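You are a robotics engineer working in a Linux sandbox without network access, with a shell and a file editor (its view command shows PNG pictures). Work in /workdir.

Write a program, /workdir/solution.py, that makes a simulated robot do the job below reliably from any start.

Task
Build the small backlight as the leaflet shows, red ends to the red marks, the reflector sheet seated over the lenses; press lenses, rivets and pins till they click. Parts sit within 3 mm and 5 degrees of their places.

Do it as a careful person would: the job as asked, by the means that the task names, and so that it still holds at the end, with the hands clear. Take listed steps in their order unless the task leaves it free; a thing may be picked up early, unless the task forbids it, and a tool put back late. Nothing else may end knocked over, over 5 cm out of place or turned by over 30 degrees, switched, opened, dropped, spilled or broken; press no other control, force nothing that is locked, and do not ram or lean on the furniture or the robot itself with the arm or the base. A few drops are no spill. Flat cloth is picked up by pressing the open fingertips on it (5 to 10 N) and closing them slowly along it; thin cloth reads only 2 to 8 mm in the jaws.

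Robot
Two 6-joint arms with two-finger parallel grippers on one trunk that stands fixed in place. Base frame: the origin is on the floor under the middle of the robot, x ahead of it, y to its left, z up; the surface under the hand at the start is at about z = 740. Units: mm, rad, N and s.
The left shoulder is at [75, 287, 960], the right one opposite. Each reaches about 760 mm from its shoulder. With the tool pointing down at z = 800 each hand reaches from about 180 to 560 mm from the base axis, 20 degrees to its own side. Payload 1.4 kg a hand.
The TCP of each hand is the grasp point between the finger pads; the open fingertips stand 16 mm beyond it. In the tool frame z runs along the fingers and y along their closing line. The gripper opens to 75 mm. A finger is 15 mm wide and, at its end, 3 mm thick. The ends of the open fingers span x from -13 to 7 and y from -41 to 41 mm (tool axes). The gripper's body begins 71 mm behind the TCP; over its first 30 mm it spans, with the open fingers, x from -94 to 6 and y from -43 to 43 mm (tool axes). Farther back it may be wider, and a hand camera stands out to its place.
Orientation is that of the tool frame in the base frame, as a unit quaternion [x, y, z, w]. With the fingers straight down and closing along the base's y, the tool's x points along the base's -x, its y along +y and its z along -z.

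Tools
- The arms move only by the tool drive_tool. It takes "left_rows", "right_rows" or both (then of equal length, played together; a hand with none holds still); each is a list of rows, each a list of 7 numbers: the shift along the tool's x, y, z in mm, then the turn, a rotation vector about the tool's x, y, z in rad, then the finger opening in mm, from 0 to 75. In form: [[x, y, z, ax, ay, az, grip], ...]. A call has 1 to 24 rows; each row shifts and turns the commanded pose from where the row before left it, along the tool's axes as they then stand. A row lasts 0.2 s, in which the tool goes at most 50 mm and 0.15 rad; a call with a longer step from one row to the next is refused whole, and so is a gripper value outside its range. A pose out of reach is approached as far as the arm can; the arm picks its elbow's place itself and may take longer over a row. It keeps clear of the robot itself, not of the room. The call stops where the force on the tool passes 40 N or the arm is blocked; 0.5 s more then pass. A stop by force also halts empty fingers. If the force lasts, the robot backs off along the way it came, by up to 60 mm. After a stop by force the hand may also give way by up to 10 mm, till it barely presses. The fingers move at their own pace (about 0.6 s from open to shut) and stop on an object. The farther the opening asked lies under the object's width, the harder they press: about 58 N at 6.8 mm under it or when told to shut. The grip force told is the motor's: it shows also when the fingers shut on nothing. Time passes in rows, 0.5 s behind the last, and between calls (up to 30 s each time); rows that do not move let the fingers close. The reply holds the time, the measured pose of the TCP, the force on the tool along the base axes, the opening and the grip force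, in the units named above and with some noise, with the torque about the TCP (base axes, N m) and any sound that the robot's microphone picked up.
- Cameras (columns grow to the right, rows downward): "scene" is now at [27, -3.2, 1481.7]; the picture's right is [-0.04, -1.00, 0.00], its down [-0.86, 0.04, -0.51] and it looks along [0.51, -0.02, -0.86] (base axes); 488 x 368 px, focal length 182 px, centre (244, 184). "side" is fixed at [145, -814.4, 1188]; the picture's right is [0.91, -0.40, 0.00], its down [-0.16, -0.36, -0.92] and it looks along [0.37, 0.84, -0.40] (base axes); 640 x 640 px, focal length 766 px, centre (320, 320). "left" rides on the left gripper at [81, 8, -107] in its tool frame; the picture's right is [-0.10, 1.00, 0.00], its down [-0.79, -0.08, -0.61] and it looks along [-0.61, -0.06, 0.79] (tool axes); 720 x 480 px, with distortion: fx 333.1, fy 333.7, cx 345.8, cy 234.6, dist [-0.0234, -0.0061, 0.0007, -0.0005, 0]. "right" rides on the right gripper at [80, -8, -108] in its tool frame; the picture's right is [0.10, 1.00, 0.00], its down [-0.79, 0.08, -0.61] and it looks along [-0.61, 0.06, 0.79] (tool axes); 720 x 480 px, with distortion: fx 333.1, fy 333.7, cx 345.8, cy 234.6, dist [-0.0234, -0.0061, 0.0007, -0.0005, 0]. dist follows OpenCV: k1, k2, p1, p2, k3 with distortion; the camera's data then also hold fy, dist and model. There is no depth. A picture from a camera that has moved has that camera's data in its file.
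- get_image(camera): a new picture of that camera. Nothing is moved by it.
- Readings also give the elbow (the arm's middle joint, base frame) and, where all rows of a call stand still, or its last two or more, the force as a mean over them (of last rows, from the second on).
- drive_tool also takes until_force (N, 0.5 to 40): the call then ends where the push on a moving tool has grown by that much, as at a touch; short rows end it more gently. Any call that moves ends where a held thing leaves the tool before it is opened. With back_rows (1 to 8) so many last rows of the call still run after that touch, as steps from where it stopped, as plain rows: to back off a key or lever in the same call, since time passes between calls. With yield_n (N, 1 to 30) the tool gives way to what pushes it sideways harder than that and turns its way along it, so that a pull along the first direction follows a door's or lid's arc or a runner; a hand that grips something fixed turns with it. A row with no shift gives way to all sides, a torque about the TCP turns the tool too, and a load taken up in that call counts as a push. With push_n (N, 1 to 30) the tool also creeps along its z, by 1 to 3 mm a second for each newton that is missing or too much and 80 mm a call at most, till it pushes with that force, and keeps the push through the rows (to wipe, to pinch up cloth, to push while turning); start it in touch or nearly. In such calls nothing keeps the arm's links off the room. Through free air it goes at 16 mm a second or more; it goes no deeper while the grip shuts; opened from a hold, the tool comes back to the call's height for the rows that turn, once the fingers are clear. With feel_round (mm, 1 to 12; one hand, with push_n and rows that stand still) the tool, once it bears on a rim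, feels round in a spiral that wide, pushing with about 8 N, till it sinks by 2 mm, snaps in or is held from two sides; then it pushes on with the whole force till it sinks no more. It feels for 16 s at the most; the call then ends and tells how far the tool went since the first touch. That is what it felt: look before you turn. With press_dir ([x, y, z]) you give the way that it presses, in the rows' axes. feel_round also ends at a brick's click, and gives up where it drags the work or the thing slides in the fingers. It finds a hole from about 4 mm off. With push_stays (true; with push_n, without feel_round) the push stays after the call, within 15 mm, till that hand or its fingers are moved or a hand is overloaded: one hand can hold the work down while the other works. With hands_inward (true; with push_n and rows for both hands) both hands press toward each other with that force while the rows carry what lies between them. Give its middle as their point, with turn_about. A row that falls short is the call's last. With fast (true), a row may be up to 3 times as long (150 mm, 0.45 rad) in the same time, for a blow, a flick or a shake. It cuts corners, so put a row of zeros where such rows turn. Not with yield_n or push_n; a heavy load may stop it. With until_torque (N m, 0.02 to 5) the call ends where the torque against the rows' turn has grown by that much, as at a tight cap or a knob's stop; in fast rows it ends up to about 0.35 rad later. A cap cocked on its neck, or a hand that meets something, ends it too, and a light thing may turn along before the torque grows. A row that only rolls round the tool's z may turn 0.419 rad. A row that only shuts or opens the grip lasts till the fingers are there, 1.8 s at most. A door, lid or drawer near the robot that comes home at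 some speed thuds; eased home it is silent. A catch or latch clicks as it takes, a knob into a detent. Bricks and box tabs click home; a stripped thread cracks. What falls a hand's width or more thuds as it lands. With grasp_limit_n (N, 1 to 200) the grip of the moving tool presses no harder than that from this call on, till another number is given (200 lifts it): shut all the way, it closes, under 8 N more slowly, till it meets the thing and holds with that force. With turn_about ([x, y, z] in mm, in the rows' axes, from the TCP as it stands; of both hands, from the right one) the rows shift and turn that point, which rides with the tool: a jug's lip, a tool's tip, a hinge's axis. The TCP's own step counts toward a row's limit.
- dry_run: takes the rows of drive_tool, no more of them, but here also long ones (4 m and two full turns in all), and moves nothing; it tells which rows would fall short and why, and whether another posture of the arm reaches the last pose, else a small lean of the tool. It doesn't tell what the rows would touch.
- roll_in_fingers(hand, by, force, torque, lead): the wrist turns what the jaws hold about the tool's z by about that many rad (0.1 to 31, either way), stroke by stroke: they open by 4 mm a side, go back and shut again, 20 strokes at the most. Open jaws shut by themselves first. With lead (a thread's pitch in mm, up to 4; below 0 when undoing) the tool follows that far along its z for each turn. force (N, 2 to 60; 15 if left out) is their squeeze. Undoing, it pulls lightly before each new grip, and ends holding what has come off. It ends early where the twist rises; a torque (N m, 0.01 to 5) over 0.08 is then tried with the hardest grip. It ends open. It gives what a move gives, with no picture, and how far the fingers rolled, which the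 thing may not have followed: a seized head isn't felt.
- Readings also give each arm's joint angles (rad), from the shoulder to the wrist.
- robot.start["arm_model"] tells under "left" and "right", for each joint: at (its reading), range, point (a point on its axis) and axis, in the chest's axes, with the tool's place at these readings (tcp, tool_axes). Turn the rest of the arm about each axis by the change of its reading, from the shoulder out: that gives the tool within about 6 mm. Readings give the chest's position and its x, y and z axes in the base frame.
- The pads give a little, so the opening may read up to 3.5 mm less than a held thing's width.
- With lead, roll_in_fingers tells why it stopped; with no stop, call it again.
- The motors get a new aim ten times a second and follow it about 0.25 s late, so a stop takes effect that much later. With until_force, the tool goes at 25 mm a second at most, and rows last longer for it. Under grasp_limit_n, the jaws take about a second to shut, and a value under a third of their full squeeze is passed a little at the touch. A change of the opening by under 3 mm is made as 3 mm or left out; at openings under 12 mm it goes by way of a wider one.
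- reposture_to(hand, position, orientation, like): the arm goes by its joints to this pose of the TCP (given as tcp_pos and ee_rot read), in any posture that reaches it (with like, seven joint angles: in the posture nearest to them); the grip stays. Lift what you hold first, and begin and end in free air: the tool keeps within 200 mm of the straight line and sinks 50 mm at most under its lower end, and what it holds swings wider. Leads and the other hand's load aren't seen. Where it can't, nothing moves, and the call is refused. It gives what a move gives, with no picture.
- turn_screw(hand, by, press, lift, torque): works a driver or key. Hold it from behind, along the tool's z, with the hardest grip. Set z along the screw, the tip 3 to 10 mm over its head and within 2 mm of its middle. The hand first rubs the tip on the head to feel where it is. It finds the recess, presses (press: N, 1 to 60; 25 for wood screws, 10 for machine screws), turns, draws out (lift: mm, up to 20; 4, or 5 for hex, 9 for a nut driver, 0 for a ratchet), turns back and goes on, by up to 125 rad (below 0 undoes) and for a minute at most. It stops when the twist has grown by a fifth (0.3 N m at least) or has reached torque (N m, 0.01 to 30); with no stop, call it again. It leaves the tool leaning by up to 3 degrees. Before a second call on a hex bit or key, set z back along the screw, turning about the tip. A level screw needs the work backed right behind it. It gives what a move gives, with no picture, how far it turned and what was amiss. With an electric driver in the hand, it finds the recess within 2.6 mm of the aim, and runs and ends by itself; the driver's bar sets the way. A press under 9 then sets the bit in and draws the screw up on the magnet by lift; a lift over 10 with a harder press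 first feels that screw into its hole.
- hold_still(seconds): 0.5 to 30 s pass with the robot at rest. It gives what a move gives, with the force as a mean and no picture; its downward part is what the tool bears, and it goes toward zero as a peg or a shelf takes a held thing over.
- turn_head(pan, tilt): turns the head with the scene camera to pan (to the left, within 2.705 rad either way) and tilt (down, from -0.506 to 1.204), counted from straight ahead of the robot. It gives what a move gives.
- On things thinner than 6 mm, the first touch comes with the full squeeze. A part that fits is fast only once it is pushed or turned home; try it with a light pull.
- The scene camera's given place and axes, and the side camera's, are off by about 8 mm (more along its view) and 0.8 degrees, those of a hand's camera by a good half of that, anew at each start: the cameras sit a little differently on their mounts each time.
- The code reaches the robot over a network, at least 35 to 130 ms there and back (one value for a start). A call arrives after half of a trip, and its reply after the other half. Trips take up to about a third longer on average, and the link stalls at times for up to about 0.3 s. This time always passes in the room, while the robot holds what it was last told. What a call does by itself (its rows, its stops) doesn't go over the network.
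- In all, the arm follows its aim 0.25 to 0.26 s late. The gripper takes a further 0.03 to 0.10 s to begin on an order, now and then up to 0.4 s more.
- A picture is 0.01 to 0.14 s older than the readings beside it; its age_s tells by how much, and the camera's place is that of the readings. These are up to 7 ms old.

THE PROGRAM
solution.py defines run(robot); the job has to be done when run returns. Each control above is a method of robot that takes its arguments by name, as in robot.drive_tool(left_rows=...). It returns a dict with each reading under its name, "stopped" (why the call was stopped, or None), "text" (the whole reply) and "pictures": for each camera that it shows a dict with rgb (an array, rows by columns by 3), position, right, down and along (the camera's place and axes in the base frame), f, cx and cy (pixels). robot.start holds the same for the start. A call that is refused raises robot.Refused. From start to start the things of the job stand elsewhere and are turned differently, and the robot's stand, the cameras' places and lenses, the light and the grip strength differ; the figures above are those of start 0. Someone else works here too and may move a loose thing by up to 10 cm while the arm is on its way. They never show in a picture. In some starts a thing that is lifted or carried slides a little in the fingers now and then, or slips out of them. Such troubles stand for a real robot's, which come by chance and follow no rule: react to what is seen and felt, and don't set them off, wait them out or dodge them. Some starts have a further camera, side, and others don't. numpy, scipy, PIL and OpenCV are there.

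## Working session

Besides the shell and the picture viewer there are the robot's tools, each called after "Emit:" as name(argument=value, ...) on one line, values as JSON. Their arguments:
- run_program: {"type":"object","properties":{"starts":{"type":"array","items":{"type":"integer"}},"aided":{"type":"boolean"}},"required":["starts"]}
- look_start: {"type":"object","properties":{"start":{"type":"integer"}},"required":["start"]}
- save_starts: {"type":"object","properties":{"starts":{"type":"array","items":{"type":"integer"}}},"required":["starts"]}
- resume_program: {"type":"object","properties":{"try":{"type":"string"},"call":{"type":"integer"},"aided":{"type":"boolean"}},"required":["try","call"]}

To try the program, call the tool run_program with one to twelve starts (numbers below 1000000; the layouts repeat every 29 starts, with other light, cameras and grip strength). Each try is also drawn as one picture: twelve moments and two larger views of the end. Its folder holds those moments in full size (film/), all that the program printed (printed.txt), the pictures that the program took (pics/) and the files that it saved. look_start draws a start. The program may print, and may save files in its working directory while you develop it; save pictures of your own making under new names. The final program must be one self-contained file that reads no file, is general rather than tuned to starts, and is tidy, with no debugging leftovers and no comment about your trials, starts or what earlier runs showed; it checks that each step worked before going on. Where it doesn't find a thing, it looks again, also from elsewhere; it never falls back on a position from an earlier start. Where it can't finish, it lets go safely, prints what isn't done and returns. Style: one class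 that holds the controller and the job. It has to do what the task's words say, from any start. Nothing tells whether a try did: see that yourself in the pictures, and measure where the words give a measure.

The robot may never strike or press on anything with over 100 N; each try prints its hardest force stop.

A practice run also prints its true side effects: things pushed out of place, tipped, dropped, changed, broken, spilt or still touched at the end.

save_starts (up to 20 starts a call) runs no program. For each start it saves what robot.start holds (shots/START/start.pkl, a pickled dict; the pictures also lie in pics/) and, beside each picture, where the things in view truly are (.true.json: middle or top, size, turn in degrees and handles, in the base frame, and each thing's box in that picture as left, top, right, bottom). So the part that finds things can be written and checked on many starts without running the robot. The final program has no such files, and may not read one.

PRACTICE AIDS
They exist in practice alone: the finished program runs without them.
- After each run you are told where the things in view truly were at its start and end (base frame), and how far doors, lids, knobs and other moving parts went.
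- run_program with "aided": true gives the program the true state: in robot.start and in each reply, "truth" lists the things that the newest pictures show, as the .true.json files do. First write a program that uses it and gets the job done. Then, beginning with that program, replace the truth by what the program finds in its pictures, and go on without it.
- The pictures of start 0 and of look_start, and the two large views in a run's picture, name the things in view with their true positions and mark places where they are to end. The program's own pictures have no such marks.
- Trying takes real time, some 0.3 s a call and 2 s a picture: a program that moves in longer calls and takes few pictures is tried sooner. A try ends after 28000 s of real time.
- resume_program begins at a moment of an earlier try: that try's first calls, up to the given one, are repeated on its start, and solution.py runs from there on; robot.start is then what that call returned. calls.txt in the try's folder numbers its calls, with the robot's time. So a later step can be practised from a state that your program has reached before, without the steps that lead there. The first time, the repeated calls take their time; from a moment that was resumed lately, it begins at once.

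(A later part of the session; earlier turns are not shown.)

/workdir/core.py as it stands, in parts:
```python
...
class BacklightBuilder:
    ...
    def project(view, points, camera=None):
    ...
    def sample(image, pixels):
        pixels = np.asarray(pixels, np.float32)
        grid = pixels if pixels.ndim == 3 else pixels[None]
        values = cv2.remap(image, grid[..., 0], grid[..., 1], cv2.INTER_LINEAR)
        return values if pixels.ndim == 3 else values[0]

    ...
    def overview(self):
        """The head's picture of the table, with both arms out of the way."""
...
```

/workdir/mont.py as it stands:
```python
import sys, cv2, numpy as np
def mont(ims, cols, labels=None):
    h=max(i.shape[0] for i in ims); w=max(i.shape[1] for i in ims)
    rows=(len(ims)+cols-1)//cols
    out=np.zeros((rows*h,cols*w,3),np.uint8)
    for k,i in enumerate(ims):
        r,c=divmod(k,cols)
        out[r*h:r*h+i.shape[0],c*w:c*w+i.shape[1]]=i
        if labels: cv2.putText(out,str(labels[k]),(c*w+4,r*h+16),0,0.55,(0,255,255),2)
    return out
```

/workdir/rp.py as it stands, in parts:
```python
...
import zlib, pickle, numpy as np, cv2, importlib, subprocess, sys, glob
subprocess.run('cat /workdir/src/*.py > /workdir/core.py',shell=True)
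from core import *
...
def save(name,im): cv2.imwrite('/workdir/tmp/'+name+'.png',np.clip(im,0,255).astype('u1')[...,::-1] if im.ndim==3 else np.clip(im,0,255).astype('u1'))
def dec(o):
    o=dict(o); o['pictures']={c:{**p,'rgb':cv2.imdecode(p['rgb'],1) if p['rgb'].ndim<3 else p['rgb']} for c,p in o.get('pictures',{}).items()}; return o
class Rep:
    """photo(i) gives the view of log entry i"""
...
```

```bash
cd /workdir && cat > tmp/a.py <<'E'
import sys,time; sys.path.insert(0,'/workdir')
from rp import *
ims=[]
for k in (3,16):
    R=Rep(f'011_start{k}'); b=R.b; b.make_room_for=lambda h:0; R.i=3; v=b.overview()
    X,Y=np.mgrid[300:-150:-2,650:-650:-2]
    im=np.clip(1.6*b.sample(v.rgb,b.project(v,np.dstack([X,Y,0*X+890]))),0,255).astype('u1').copy()
    for y in range(-600,601,100): cv2.line(im,((650-y)//2,65),((650-y)//2,75),(255,0,0)); cv2.putText(im,str(y),((650-y)//2-12,60),0,.35,(255,255,0))
    ims.append(im)
for k in (3,16):
    R=Rep(f'011_start{k}'); ims.append(R.start['pictures']['side']['rgb'][100:520])
save('a',mont(ims,2))
E
python3 tmp/a.py
```

```text
(no output)
```

View /workdir/tmp/a.png

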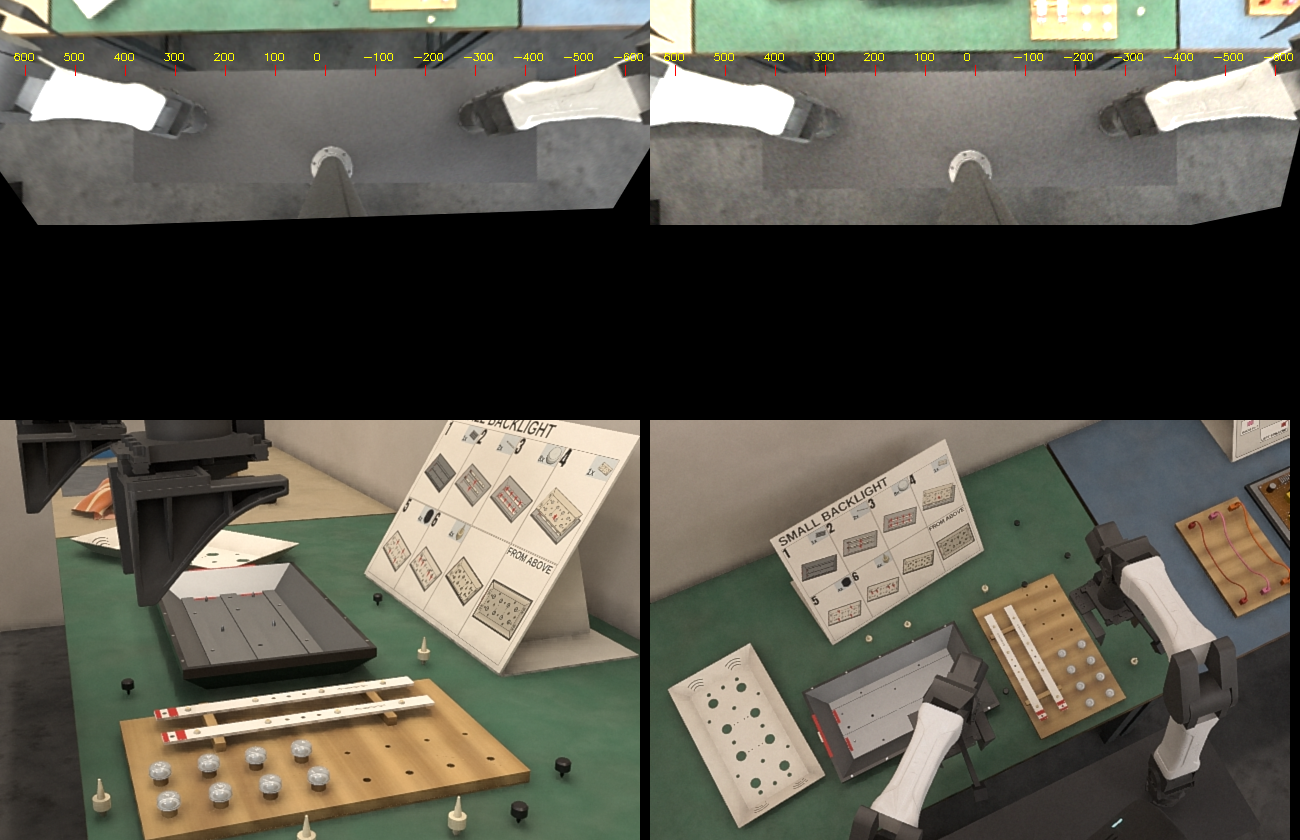

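```bash
cd /workdir && ls -la . src 2>/dev/null | head -80 && cat build.py ed.py
```

```text
.:
total 212
drwxr-xr-x  9 agent agent  4096 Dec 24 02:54 .
drwxr-xr-x 22 root  root   4096 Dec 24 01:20 ..
drwxr-xr-x  2 agent agent  4096 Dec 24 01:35 __pycache__
-rw-r--r--  1 agent agent  2389 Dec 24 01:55 an.py
-rw-r--r--  1 agent agent  2043 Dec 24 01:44 ba.py
-rw-r--r--  1 agent agent   266 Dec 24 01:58 build.py
-rw-r--r--  1 agent agent 81723 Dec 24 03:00 core.py
-rw-r--r--  1 agent agent  1401 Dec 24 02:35 devlib.py
-rw-r--r--  1 agent agent   357 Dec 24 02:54 ed.py
-rw-r--r--  1 agent agent  1137 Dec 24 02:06 fake.py
-rw-r--r--  1 agent agent  1884 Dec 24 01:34 kin.py
-rw-r--r--  1 agent agent   421 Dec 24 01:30 mont.py
drwxr-xr-x  2 agent agent  4096 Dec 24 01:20 pics
-rw-r--r--  1 agent agent  3534 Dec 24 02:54 rp.py
drwxr-xr-x 19 agent agent  4096 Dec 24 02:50 runs
drwxr-xr-x 35 agent agent  4096 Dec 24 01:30 shots
-rw-r--r--  1 agent agent 52204 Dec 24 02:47 solution.py
drwxr-xr-x  2 agent agent  4096 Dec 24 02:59 src
drwxr-xr-x  3 agent agent  4096 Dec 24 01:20 start0
drwxr-xr-x  4 agent agent  4096 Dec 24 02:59 tmp
-rw-r--r--  1 agent agent  2244 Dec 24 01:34 xlib.py

src:
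total 104
drwxr-xr-x 2 agent agent  4096 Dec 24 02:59 .
drwxr-xr-x 9 agent agent  4096 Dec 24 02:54 ..
-rw-r--r-- 1 agent agent 11362 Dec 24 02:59 00_head.py
-rw-r--r-- 1 agent agent  3132 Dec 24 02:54 10_kin.py
-rw-r--r-- 1 agent agent  7931 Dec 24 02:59 20_filter.py
-rw-r--r-- 1 agent agent 10657 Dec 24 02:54 30_vision.py
-rw-r--r-- 1 agent agent  4834 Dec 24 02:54 35_parts.py
-rw-r--r-- 1 agent agent  7013 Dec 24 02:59 40_motion.py
-rw-r--r-- 1 agent agent 11467 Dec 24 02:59 45_plan.py
-rw-r--r-- 1 agent agent  7519 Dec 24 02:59 50_find.py
-rw-r--r-- 1 agent agent  8661 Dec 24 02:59 55_look.py
-rw-r--r-- 1 agent agent  9147 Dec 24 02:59 60_job.py
import glob,sys
s=''.join(open(f).read() for f in sorted(glob.glob('/workdir/src/*.py')))
open('/workdir/core.py','w').write(s)
if len(sys.argv)>1:
    s+='\n'+open('/workdir/devlib.py').read()+'\n'+open(sys.argv[1]).read()
open('/workdir/solution.py','w').write(s)
def sub(p,a,b,n=1):
    p=__import__('glob').glob('/workdir/src/'+p+'*')[0]; s=open(p).read(); assert a in s,(p,a); open(p,'w').write(s.replace(a,b) if n==0 else s.replace(a,b,n))
def cut(p,a,b,new):
    p=__import__('glob').glob('/workdir/src/'+p+'*')[0]; s=open(p).read(); i=s.index(a); j=s.index(b,i) if b else len(s); open(p,'w').write(s[:i]+new+s[j:])
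```

```bash
cd /workdir && cat src/00_head.py src/10_kin.py src/20_filter.py
```

```text
"""Builds the small backlight: strips, lenses, reflector sheet, rivets, pins.

The arms' readings are off by millimetres and degrees, so everything is guided
by the hand cameras. Each camera is calibrated on the outline of its own
fingers. One Kalman filter then learns the errors of both arms together with
the places of all things, from the round marks that the things carry.
Poses are 4 x 4 matrices; units are mm, rad and N.
"""
import itertools
from types import SimpleNamespace as Record

import cv2
import numpy as np
from numpy.linalg import inv as inverse
from scipy import ndimage
from scipy.linalg import block_diag

DEG = np.pi / 180
HANDS = ("left", "right")
UP = np.array([0.0, 0.0, 1.0])

# The arms. Joint angles count from the posture with the upper arm upright, the
# forearm level and the tool down; the left arm is the mirror of the right one.
SHOULDER = {"left": np.array([60.0, 300, 960]), "right": np.array([60.0, -300, 960])}
JOINT_SIGN = {"left": np.array([-1.0, 1, 1, 1, -1, -1]), "right": np.ones(6)}
JOINT_ZERO = np.array([0, 0, 1, 1, 1, 0]) * np.pi / 2
JOINT_AXES = np.array([[0.0, 0, 1], [0, 1, 0], [0, 1, 0], [0, 1, 0], [-1, 0, 0], [0, 0, -1]])
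LINKS = np.array([[20, 0, 0], [0, 0, 264], [245, 0, 60], [0, 0, -74], [0, 0, 0], [-44, 0, -166.3]])
JOINT_LOW = np.array([-2.5, -1.53, 0.25, -1.53, 0.04, -2.059]) - JOINT_ZERO
JOINT_HIGH = np.array([2.5, 2.05, 3.05, 1.535, 3.1, 2.059]) - JOINT_ZERO

# An arm's errors, their usual size and their spread: turn and shift of its foot, joint
# offsets, sag of four joints, turn and shift of the tool, and the play of the joints.
ARM_USUAL = np.r_[0, -1.2, 0, 0, 0, 0, 0, 0.9, 0.3, 0, 0, 0, 0.3, 0, 0.5, 0.4, np.zeros(12)] * DEG
ARM_SPREAD = np.r_[[0.5 * DEG] * 3, 14, 14, 10, np.array([1, 1, 1, 4, 3, 3]) * DEG,
                   np.array([0.25, 0.25, 0.3, 0.6]) * DEG, [0.4 * DEG] * 3, [0.6] * 3,
                   np.array([0.1, 0.04, 0.04, 0.08, 0.08, 0.12]) * DEG]
PLAY = slice(22, 28)

# The ways in which a thing's pose may be off: three shifts and three turns.
ON_THE_LEVEL = np.array([1.0, 1, 0, 0, 0, 1])
IN_THE_JAWS = np.array([1.0, 0.3, 1, 0.2, 1, 0.2])
ANY_WAY = np.ones(6)

# Corners of a finger's outline in tool axes (y from its inner face), and the
# stretches between them that show against the background.
FINGER = np.array([[4.9, 0.15, 16], [5.6, 2.63, 16.37], [5.4, 7.6, -10.9],
                   [5.9, 14.35, -28], [-6.1, 0.03, 15.7], [-31.5, 0.45, -14]])
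FINGERTIPS = np.array([0.0, 0, 16])
FINGER_EDGES = ((0, 1, 0.35, 0.65, 3), (1, 2, 0.12, 0.8, 12), (2, 3, 0.3, 1, 8),
                (4, 0, 0.25, 0.8, 5), (5, 4, 0.3, 0.9, 10))
FINGER_HULLS = (np.vstack([FINGER[[0, 1, 2, 4, 5]], [[5.4, 0, -11], [-6, 2.5, 15.7]]]),
                np.vstack([FINGER[[2, 3, 5]], [[5.4, 0, -11], [6, 0, -60], [6, 30, -60],
                                               [-75, 0, -55], [-75, 30, -60]]]))

# Balls that stand for the hand when it must keep clear of things: x, y, z, radius.
FINGER_BALLS = np.vstack([np.linspace(a, b, n) for a, b, n in (
    ((5, 0, 16, 0), (-6, 0, 16, 0), 3), ((5, 2.6, 16, 0), (5.4, 7.6, -11, 2), 5),
    ((5.6, 11, -20, 2), (6, 30, -60, 3), 4), ((5.2, 0, 6, 1), (6, 0, -60, 3), 6),
    ((-6, 2.6, 16, 0), (-40, 12, -21, 2), 6), ((-14, 0, 6, 1), (-40, 0, -21, 2), 3),
    ((-55, 0, -29, 2), (-95, 0, -40, 2), 4), ((-55, 16, -29, 2), (-95, 20, -40, 2), 4))])
HAND_BALLS = np.array([(x, y, -80, 10) for x in (0, -45, -90) for y in (-43, -15, 15, 43)]
                      + [(x, 0, -120, 8) for x in (20, 40, 60)]
                      + [(-44 + 35 * x, 35 * y, z, 10) for x, y in ((1, 0), (-1, 0), (0, 1), (0, -1))
                         for z in (-130, -180, -240)])
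CAMERA_BALLS = np.array([(x, y, z, 2) for x in (-11, 0, 11) for y in (-11, 11) for z in (-2, -13, -24)])

# Heights: the table's in the base frame, the others above the table.
TABLE = 740.0
BOARD_TOP = 12.0
PAN_FLOOR = 8.0
PAN_RAILS = 11.0
PAN_RIM = 39.0
CRUISE = 50.0
STAND_TOP = 900.0
STAND_EDGE = 175.0

# Postures: degrees outward from the shoulder, reach, height, degrees of lean.
PARKED = (65, 240, 990, 0)
SURVEY = ((15, 200, 1005, 0), (5, 360, 1045, 20), (-35, 360, 1045, 20), (-50, 220, 1005, 0))

# Places in the pan, whose x runs away from the red end.
STRIP_ROWS = (-34.0, 34.0)
LED_STEPS = (-103.0, -35.0, 35.0, 103.0)
RIVET_HOLES = tuple((x, y) for x in (-70.0, 70.0) for y in (-59.0, 59.0))
PIN_HOLES = tuple((x, 0.0) for x in (-125.0, -69.0, 69.0, 125.0))

SEATS = {
    "strip": [(0.0, y, PAN_FLOOR) for y in STRIP_ROWS],
    "lens": [(x, y, PAN_RAILS) for x in LED_STEPS for y in STRIP_ROWS],
    "sheet": [(0.0, 0.0, PAN_RAILS)],
    "rivet": [(x, y, PAN_RAILS - 7.5) for x, y in RIVET_HOLES],
    "pin": [(x, y, PAN_RAILS - 7.5) for x, y in PIN_HOLES],
}

# Places on the wooden board that holds the strips and the lenses.
STRIP_RESTS = ((0.0, 82.0, 22.0), (0.0, 32.0, 22.0))
LENS_POSTS = tuple((x, y, 21.0) for x in (-145.0, -103.0, -61.0, -19.0) for y in (-25.0, -75.0))

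# Round marks of the large things: x, y, z (from the underside), radius, look.
DARK, BRIGHT, YELLOW = range(3)
MARKS = {
    "pan": np.array([(x, y, PAN_RAILS, 2.75, DARK) for x, y in PIN_HOLES]
                    + [(x, y, PAN_RAILS, 2.0, DARK) for x, y in RIVET_HOLES]
                    + [(x, y, 39.4, 1.9, BRIGHT) for x in range(-160, 161, 80) for y in (-106, 106)]),
    "board": np.array([(x, y, 12, r, DARK) for x in (25, 65, 105, 145)
                       for y, r in ((-25, 2.55), (-75, 3.55))]),
    "sheet": np.array([(x, y, 0.6, 10.5, DARK) for x in LED_STEPS for y in STRIP_ROWS]
                      + [(x, y, 0.6, 4.5, DARK) for x in (-126, 0, 126) for y in STRIP_ROWS]
                      + [(x, y, 0.6, 4.5, DARK) for x, y in PIN_HOLES]
                      + [(x, y, 0.6, 3.7, DARK) for x, y in RIVET_HOLES]),
    "strip": np.array([(x, 0, 2.9, 2.5, DARK) for x in (-126, 0)]
                      + [(x, 0, 5.3, 1.8, YELLOW) for x in LED_STEPS]),
}
HALF_SIZE = {"pan": (184, 109), "board": (165, 102), "sheet": (174, 99), "strip": (135, 9)}

# How they look from afar: their material, the height of their rim, and the cells that gaps in them span.
LOOKS = {"pan": ("grey", 37, 1), "board": ("wood", 12, 17), "sheet": ("white", 26, 1), "strip": ("white", 15, 1)}

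# Profiles of the round parts: radius and height of each ring, from below.
PROFILES = {
    "lens": np.array([(9.5, 0), (9.5, 1.5), (9, 3), (9, 6.3), (8.3, 7.6), (6, 9)]),
    "rivet": np.array([(0.7, 0), (2, 3), (2, 9), (7, 9), (7, 16.5), (5.5, 18)]),
    "pin": np.array([(1.2, 0), (2.8, 3.5), (2.8, 9), (7, 9), (7, 18), (3.2, 18), (0.7, 34)]),
}

MIDDLE = {"lens": 4.5, "rivet": 13.5, "pin": 13.5}

# How parts are handled, in the leaflet's order: their width in the jaws, the opening to go
# round them and to let go, the squeeze, the height of the fingers' lowest corner on them,
# and how far above their place they are lined up and let go.
HANDLING = {
    "strip": Record(width=17, around=30, loose=23, squeeze=30, low=-2.0, above=9, drop=2.5),
    "lens": Record(width=17.4, around=32, loose=27, squeeze=50, low=0.9, above=5, drop=0),
    "sheet": Record(width=0, around=14, loose=6, squeeze=25, low=0.0, above=13, drop=9),
    "rivet": Record(width=12.5, around=26, loose=24, squeeze=50, low=11.0, above=12, drop=0),
    "pin": Record(width=12.5, around=26, loose=24, squeeze=50, low=11.0, above=12, drop=0),
}
SHEET_BITE = 14.0
HARDEST_PRESS = 22.0
RELAY_COST = 6.0
MOST_SETBACKS = 30

# The map of how high things stand: its corner, its cell and its number of cells.
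MAP_CORNER = np.array([50.0, -750.0])
MAP_CELL = 2.0
MAP_SHAPE = (500, 850)
MAP_CELLS = (np.moveaxis(np.indices(MAP_SHAPE), 0, -1) + 0.5) * MAP_CELL + MAP_CORNER


Setback = RuntimeError


def shift(x=0.0, y=0.0, z=0.0):
    pose = np.eye(4)
    pose[:3, 3] = x, y, z
    return pose


def turn(x=0.0, y=0.0, z=0.0):
    pose = np.eye(4)
    pose[:3, :3] = cv2.Rodrigues(np.array([x, y, z], float))[0]
    return pose


def turn_of(pose):
    """The rotation vector of a pose."""
    rotation = pose[:3, :3]
    sine = (rotation - rotation.T)[[2, 0, 1], [1, 2, 0]] / 2
    size = np.linalg.norm(sine)
    return sine * np.arctan2(size, (np.trace(rotation) - 1) / 2) / max(size, 1e-12)


def apply(pose, points):
    """Points in the axes of a pose (or of each of a stack of poses), in the outer axes."""
    origin = pose[:3, 3] if pose.ndim == 2 else pose[..., None, :3, 3]
    return np.asarray(points, float) @ np.swapaxes(pose[..., :3, :3], -1, -2) + origin


def wrap(angle):
    return (angle + np.pi) % (2 * np.pi) - np.pi


def length(vectors):
    return np.linalg.norm(vectors, axis=-1)


def slopes(function, at, step=1e-5):
    """The value of a function and its Jacobian, by finite differences."""
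    value = function(at)
    columns = [(function(at + step * unit) - value) / step for unit in np.eye(len(at))]
    return value, np.array(columns).T


def pointing_down(heading, lean=0.0):
    """The tool with its camera facing `heading`, the fingers leaning that way by `lean`."""
    return turn(z=heading) @ turn(y=np.pi - lean)


def optics_of(picture):
    """What it takes to project into a picture: the lens, and the camera's pose as given."""
    camera = shift(*picture["position"])
    left, _, right = np.linalg.svd(np.array([picture["right"], picture["down"], picture["along"]]).T)
    camera[:3, :3] = left @ right
    return Record(camera=camera, rgb=np.asarray(picture["rgb"], np.float32), edges=None,
                  focal=np.array([picture["f"], picture.get("fy", picture["f"])]),
                  centre=np.array([picture["cx"], picture["cy"]]),
                  distortion=np.array(picture.get("dist", np.zeros(5)), float))


class BacklightBuilder:
    """The controller of the two arms and the job."""

    def __init__(self, robot):
        self.robot = robot
        self.state = np.zeros(0)
        self.covariance = np.zeros((0, 0))
        self.things = []
        self.pan = None
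        self.clicked = False
        self.setbacks = 0
        self.last_loss = None
        self.head_error = np.eye(4)
        self.table = np.zeros(MAP_SHAPE, bool)
        self.fixtures = np.where(MAP_CELLS[..., 0] < STAND_EDGE, STAND_TOP, TABLE).astype(np.float32)
        self.arms = {hand: Record(index=self.add_states(ARM_SPREAD), grip=75.0, held=None, landings=0)
                     for hand in HANDS}
        self.read(robot.start)
        for hand, arm in self.arms.items():
            arm.command, arm.seen_at = self.forward(hand, arm.joints), arm.joints
            arm.mount = inverse(arm.command) @ optics_of(robot.start["pictures"][hand]).camera
            self.anchor(hand)

    def read(self, reply):
        """Takes in a reply. The joint readings are refined by the finer reading of the TCP."""
        self.reading = reply
        for hand, arm in self.arms.items():
            joints = JOINT_SIGN[hand] * (np.delete(reply[hand + "_joint angles"], 2) - JOINT_ZERO)
            tcp, jacobian = slopes(lambda q: self.forward(hand, q)[:3, 3], joints)
            gap = np.array(reply[hand + "_tcp_pos"]) - tcp
            arm.joints = joints + jacobian.T @ np.linalg.solve(jacobian @ jacobian.T + 3000 * np.eye(3), gap)
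            arm.width = reply[hand + "_width"]
            arm.force = np.array(reply.get(hand + "_mean force", reply[hand + "_wrist_force"]))

    # ------------------------------------------------------------ kinematics

    @staticmethod
    def forward(hand, joints):
        pose = shift(*SHOULDER[hand])
        for axis, angle, link in zip(JOINT_AXES, joints, LINKS):
            pose[:3, :3] = pose[:3, :3] @ cv2.Rodrigues(axis * angle)[0]
            pose[:3, 3] += pose[:3, :3] @ link
        pose[:3, [0, 2]] *= -1
        return pose

    @staticmethod
    def backward(hand, poses):
        """The joint angles for one or many tool poses; NaN where the arm is too short."""
        across, closing, along, tcp = np.moveaxis(poses[..., :3, :], -1, 0)
        x, y, z = np.moveaxis(tcp + LINKS[5, 2] * along + LINKS[5, 0] * across - SHOULDER[hand], -1, 0)
        swing = np.arctan2(y, x)

        def aside(axis):
            return axis[..., 1] * np.cos(swing) - axis[..., 0] * np.sin(swing)

        pitch = np.arctan2(-along[..., 0] * np.cos(swing) - along[..., 1] * np.sin(swing), -along[..., 2])
        out = np.hypot(x, y) - LINKS[0, 0] - LINKS[3, 2] * np.sin(pitch)
        up = z - LINKS[3, 2] * np.cos(pitch)
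        upper, fore = length(LINKS[1:3])
        cosine = (out ** 2 + up ** 2 - upper ** 2 - fore ** 2) / (2 * upper * fore)
        bend = np.arccos(np.where(np.abs(cosine) <= 1, cosine, np.nan))
        shoulder = np.arctan2(out, up) - np.arctan2(fore * np.sin(bend), upper + fore * cosine)
        elbow = bend - np.arctan2(LINKS[2, 0], LINKS[2, 2])
        return np.stack([swing, shoulder, elbow, pitch - shoulder - elbow, np.arcsin(np.clip(-aside(along), -1, 1)),
                         np.arctan2(aside(across), aside(closing))], -1)

    @staticmethod
    def joint_errors(joints, errors):
        upper, fore, hand = np.moveaxis(np.cumsum(joints[..., 1:4], -1), -1, 0)
        sag = np.zeros(joints.shape)
        sag[..., 1:5] = np.stack([np.sin(upper), np.cos(fore), -np.sin(hand), -np.sin(joints[..., 4])], -1)
        return errors[6:12] + sag * np.pad(errors[12:16], 1) + errors[PLAY]

    @staticmethod
    def end_errors(hand, errors):
        foot = shift(*(SHOULDER[hand] + errors[3:6])) @ turn(*errors[:3]) @ shift(*-SHOULDER[hand])
        return foot, shift(*errors[19:22]) @ turn(*errors[16:19])

    def tool_pose(self, hand, joints=None, errors=None):
        """Where the tool truly is at these joint readings, as far as known."""
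        joints = self.arms[hand].joints if joints is None else joints
        errors = self.state[self.arms[hand].index] if errors is None else errors
        foot, tool = self.end_errors(hand, errors)
        return foot @ self.forward(hand, joints + self.joint_errors(joints, errors)) @ tool

    def joints_for(self, hand, poses):
        """The joint readings at which the tool truly has these poses; NaN out of reach."""
        errors = self.state[self.arms[hand].index]
        foot, tool = self.end_errors(hand, errors)
        true = self.backward(hand, inverse(foot) @ poses @ inverse(tool))
        joints = true - self.joint_errors(true - errors[6:12], errors)
        return np.where(np.all((joints > JOINT_LOW) & (joints < JOINT_HIGH), -1, keepdims=True), joints, np.nan)

    # ---------------------------------------------------------------- filter

    def add_states(self, spread):
        index = np.arange(len(spread)) + len(self.state)
        self.state = np.pad(self.state, (0, len(spread)))
        self.covariance = np.pad(self.covariance, (0, len(spread)))
        self.covariance[index, index] = np.square(spread)
        return index

    def anchor(self, hand):
        """Starts an arm's errors off: they nearly cancel at the table in front of its shoulder."""
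        index, place = self.arms[hand].index, SHOULDER[hand] + [240, 0, -180]
        joints = self.backward(hand, shift(*place) @ pointing_down(0))
        tcp, jacobian = slopes(lambda errors: self.tool_pose(hand, joints, errors)[:3, 3], ARM_USUAL)
        cross = ARM_SPREAD[:, None] ** 2 * jacobian.T
        gain = cross @ inverse(jacobian @ cross + 2.5 ** 2 * np.eye(3))
        self.state[index] = ARM_USUAL + gain @ (place - tcp)
        self.covariance[np.ix_(index, index)] -= gain @ cross.T

    def add_thing(self, kind, pose, spread, parent=None):
        thing = Record(kind=kind, index=self.add_states(ANY_WAY).tolist(), seat=None,
                       examined=False, badly_held=False, seen=False, failures=0)
        self.put(thing, pose, spread, parent)
        self.things.append(thing)
        return thing

    def forget(self, thing):
        self.things = [other for other in self.things if other is not thing]

    def put(self, thing, pose, spread, parent=None, hand=None):
        """Notes that a thing has about this pose, in the axes of what it rests on or of the hand that holds it.

        Its states are how far it is shifted and turned from there.
        """
        thing.parent, thing.hand, thing.rest = parent, hand, pose
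        self.state[thing.index] = 0
        self.covariance[thing.index, :] = self.covariance[:, thing.index] = 0
        self.loosen(thing, spread)

    def loosen(self, thing, spread):
        """Makes a thing's pose less sure; turns count by how far they take its ends."""
        lever = 150 if thing.kind in MARKS else 20
        self.covariance[thing.index, thing.index] += np.r_[spread[:3], np.minimum(spread[3:] / lever, 0.15)] ** 2

    def local_pose(self, thing, state=None):
        offsets = (self.state if state is None else state)[thing.index]
        pivot = FINGERTIPS if thing.hand else thing.rest[:3, 3]
        return shift(*pivot + offsets[:3]) @ turn(*offsets[3:]) @ shift(*-pivot) @ thing.rest

    def pose_of(self, thing, state=None):
        if thing is None:
            return np.eye(4)
        under = self.tool_pose(thing.hand) if thing.hand else self.pose_of(thing.parent, state)
        return under @ self.local_pose(thing, state)

    def chain(self, thing):
        """A thing and all that it rests on."""
        return [] if thing is None else [thing, *self.chain(thing.parent)]

    def all_of(self, *kinds):
        return [thing for thing in self.things if thing.kind in kinds]

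    def turn_to(self, view):
        """Readies the filter for a picture: the joints come to rest elsewhere in their play after each move."""
        arm = self.arms[view.hand]
        moved = np.abs(view.joints - arm.seen_at).max()
        keep = 0.95 if moved < 4e-4 else 0.6 * np.exp(-moved / 0.1)
        index = arm.index[PLAY]
        self.state[index] *= keep
        self.covariance[index, :] *= keep
        self.covariance[:, index] *= keep
        self.covariance[index, index] += (1 - keep ** 2) * ARM_SPREAD[PLAY] ** 2
        self.covariance[arm.index, arm.index] += (0.004 * ARM_SPREAD) ** 2
        arm.seen_at = view.joints
        self.place_camera(view)

    def expectation(self, view, thing, points, at=None):
        """Pixels at which points of a thing should show, their Jacobian, and the states that it is over."""
        arm = self.arms[view.hand]
        index = np.concatenate([link.index for link in self.chain(thing) + [arm] * (not thing.hand)])
        state = (self.state if at is None else at).copy()

        def pixels(values):
            state[index] = values
            if thing.hand:
                in_tool = self.local_pose(thing, state)
            else:
                in_tool = inverse(self.tool_pose(view.hand, view.joints, state[arm.index])) @ self.pose_of(thing, state)
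            return self.project(view, apply(in_tool, points), arm.mount).ravel()

        return *slopes(pixels, state[index]), index

    def forecast(self, view, thing, points):
        """Pixels at which points of a thing should show, and their covariance."""
        expected, jacobian, index = self.expectation(view, thing, points)
        return expected, jacobian @ self.covariance[np.ix_(index, index)] @ jacobian.T

    def absorb(self, view, thing, points, pixels, noise, normals=None):
        """Iterated Kalman update with points of a thing that were seen at these pixels.

        Points of an outline count only along its normals.
        """
        axes = np.tile(np.eye(2), (len(points), 1, 1)) if normals is None else normals[:, None]
        shared = 0 if normals is None else 0.5 ** 2
        state, weights, measure = self.state, np.ones(len(points)), block_diag(*axes)
        for _ in range(3):
            expected, jacobian, index = self.expectation(view, thing, points, state)
            jacobian = measure @ jacobian
            gap = measure @ (np.ravel(pixels) - expected) + jacobian @ (state - self.state)[index]
            cross = self.covariance[:, index] @ jacobian.T
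            scatter = np.diag(np.repeat(noise ** 2 / weights, axes.shape[1])) + shared
            gain = cross @ inverse(jacobian @ cross[index] + scatter)
            state = self.state + gain @ gap
            left = length((gap - jacobian @ (state - self.state)[index]).reshape(len(points), -1))
            weights = 1 / (1 + (left / (2 * noise)) ** 2)
        self.state = state
        self.covariance = self.covariance - gain @ cross.T
        self.covariance = (self.covariance + self.covariance.T) / 2
        self.place_camera(view)
        return left

    def place_camera(self, view):
        view.camera = self.tool_pose(view.hand, view.joints) @ self.arms[view.hand].mount

    @staticmethod
    def associate(expected, covariance, candidates):
        """Picks for as many marks as possible a candidate pixel, so that all agree with each other."""
        best, best_score = {}, 0.0
        for first, options in enumerate(candidates):
            for pixel in options:
                mean, spread, chosen, score = expected.copy(), covariance.copy(), {}, 0.0
                offers = [(first, pixel)]
                while offers:
                    costs = []
                    for mark, offer in offers:
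                        rows = slice(2 * mark, 2 * mark + 2)
                        gap = offer - mean[rows]
                        costs.append(gap @ np.linalg.solve(spread[rows, rows], gap))
                    if min(costs) > 14:
                        break
                    mark, offer = offers[int(np.argmin(costs))]
                    rows = slice(2 * mark, 2 * mark + 2)
                    gain = spread[:, rows] @ np.linalg.inv(spread[rows, rows])
                    mean = mean + gain @ (offer - mean[rows])
                    spread = spread - gain @ spread[rows, :]
                    if not chosen:
                        offers = [(m, o) for m, some in enumerate(candidates) for o in some]
                        costs = [min(costs)] * len(offers)
                    chosen[mark] = offer
                    score += 1 - min(costs) / 20
                    offers = [o for o, cost in zip(offers, costs) if o[0] != mark and cost < 40]
                if score > best_score:
                    best, best_score = chosen, score
            if len(best) >= max(4, 0.8 * sum(len(some) > 0 for some in candidates)) and first > 3:
                break
        return best
```

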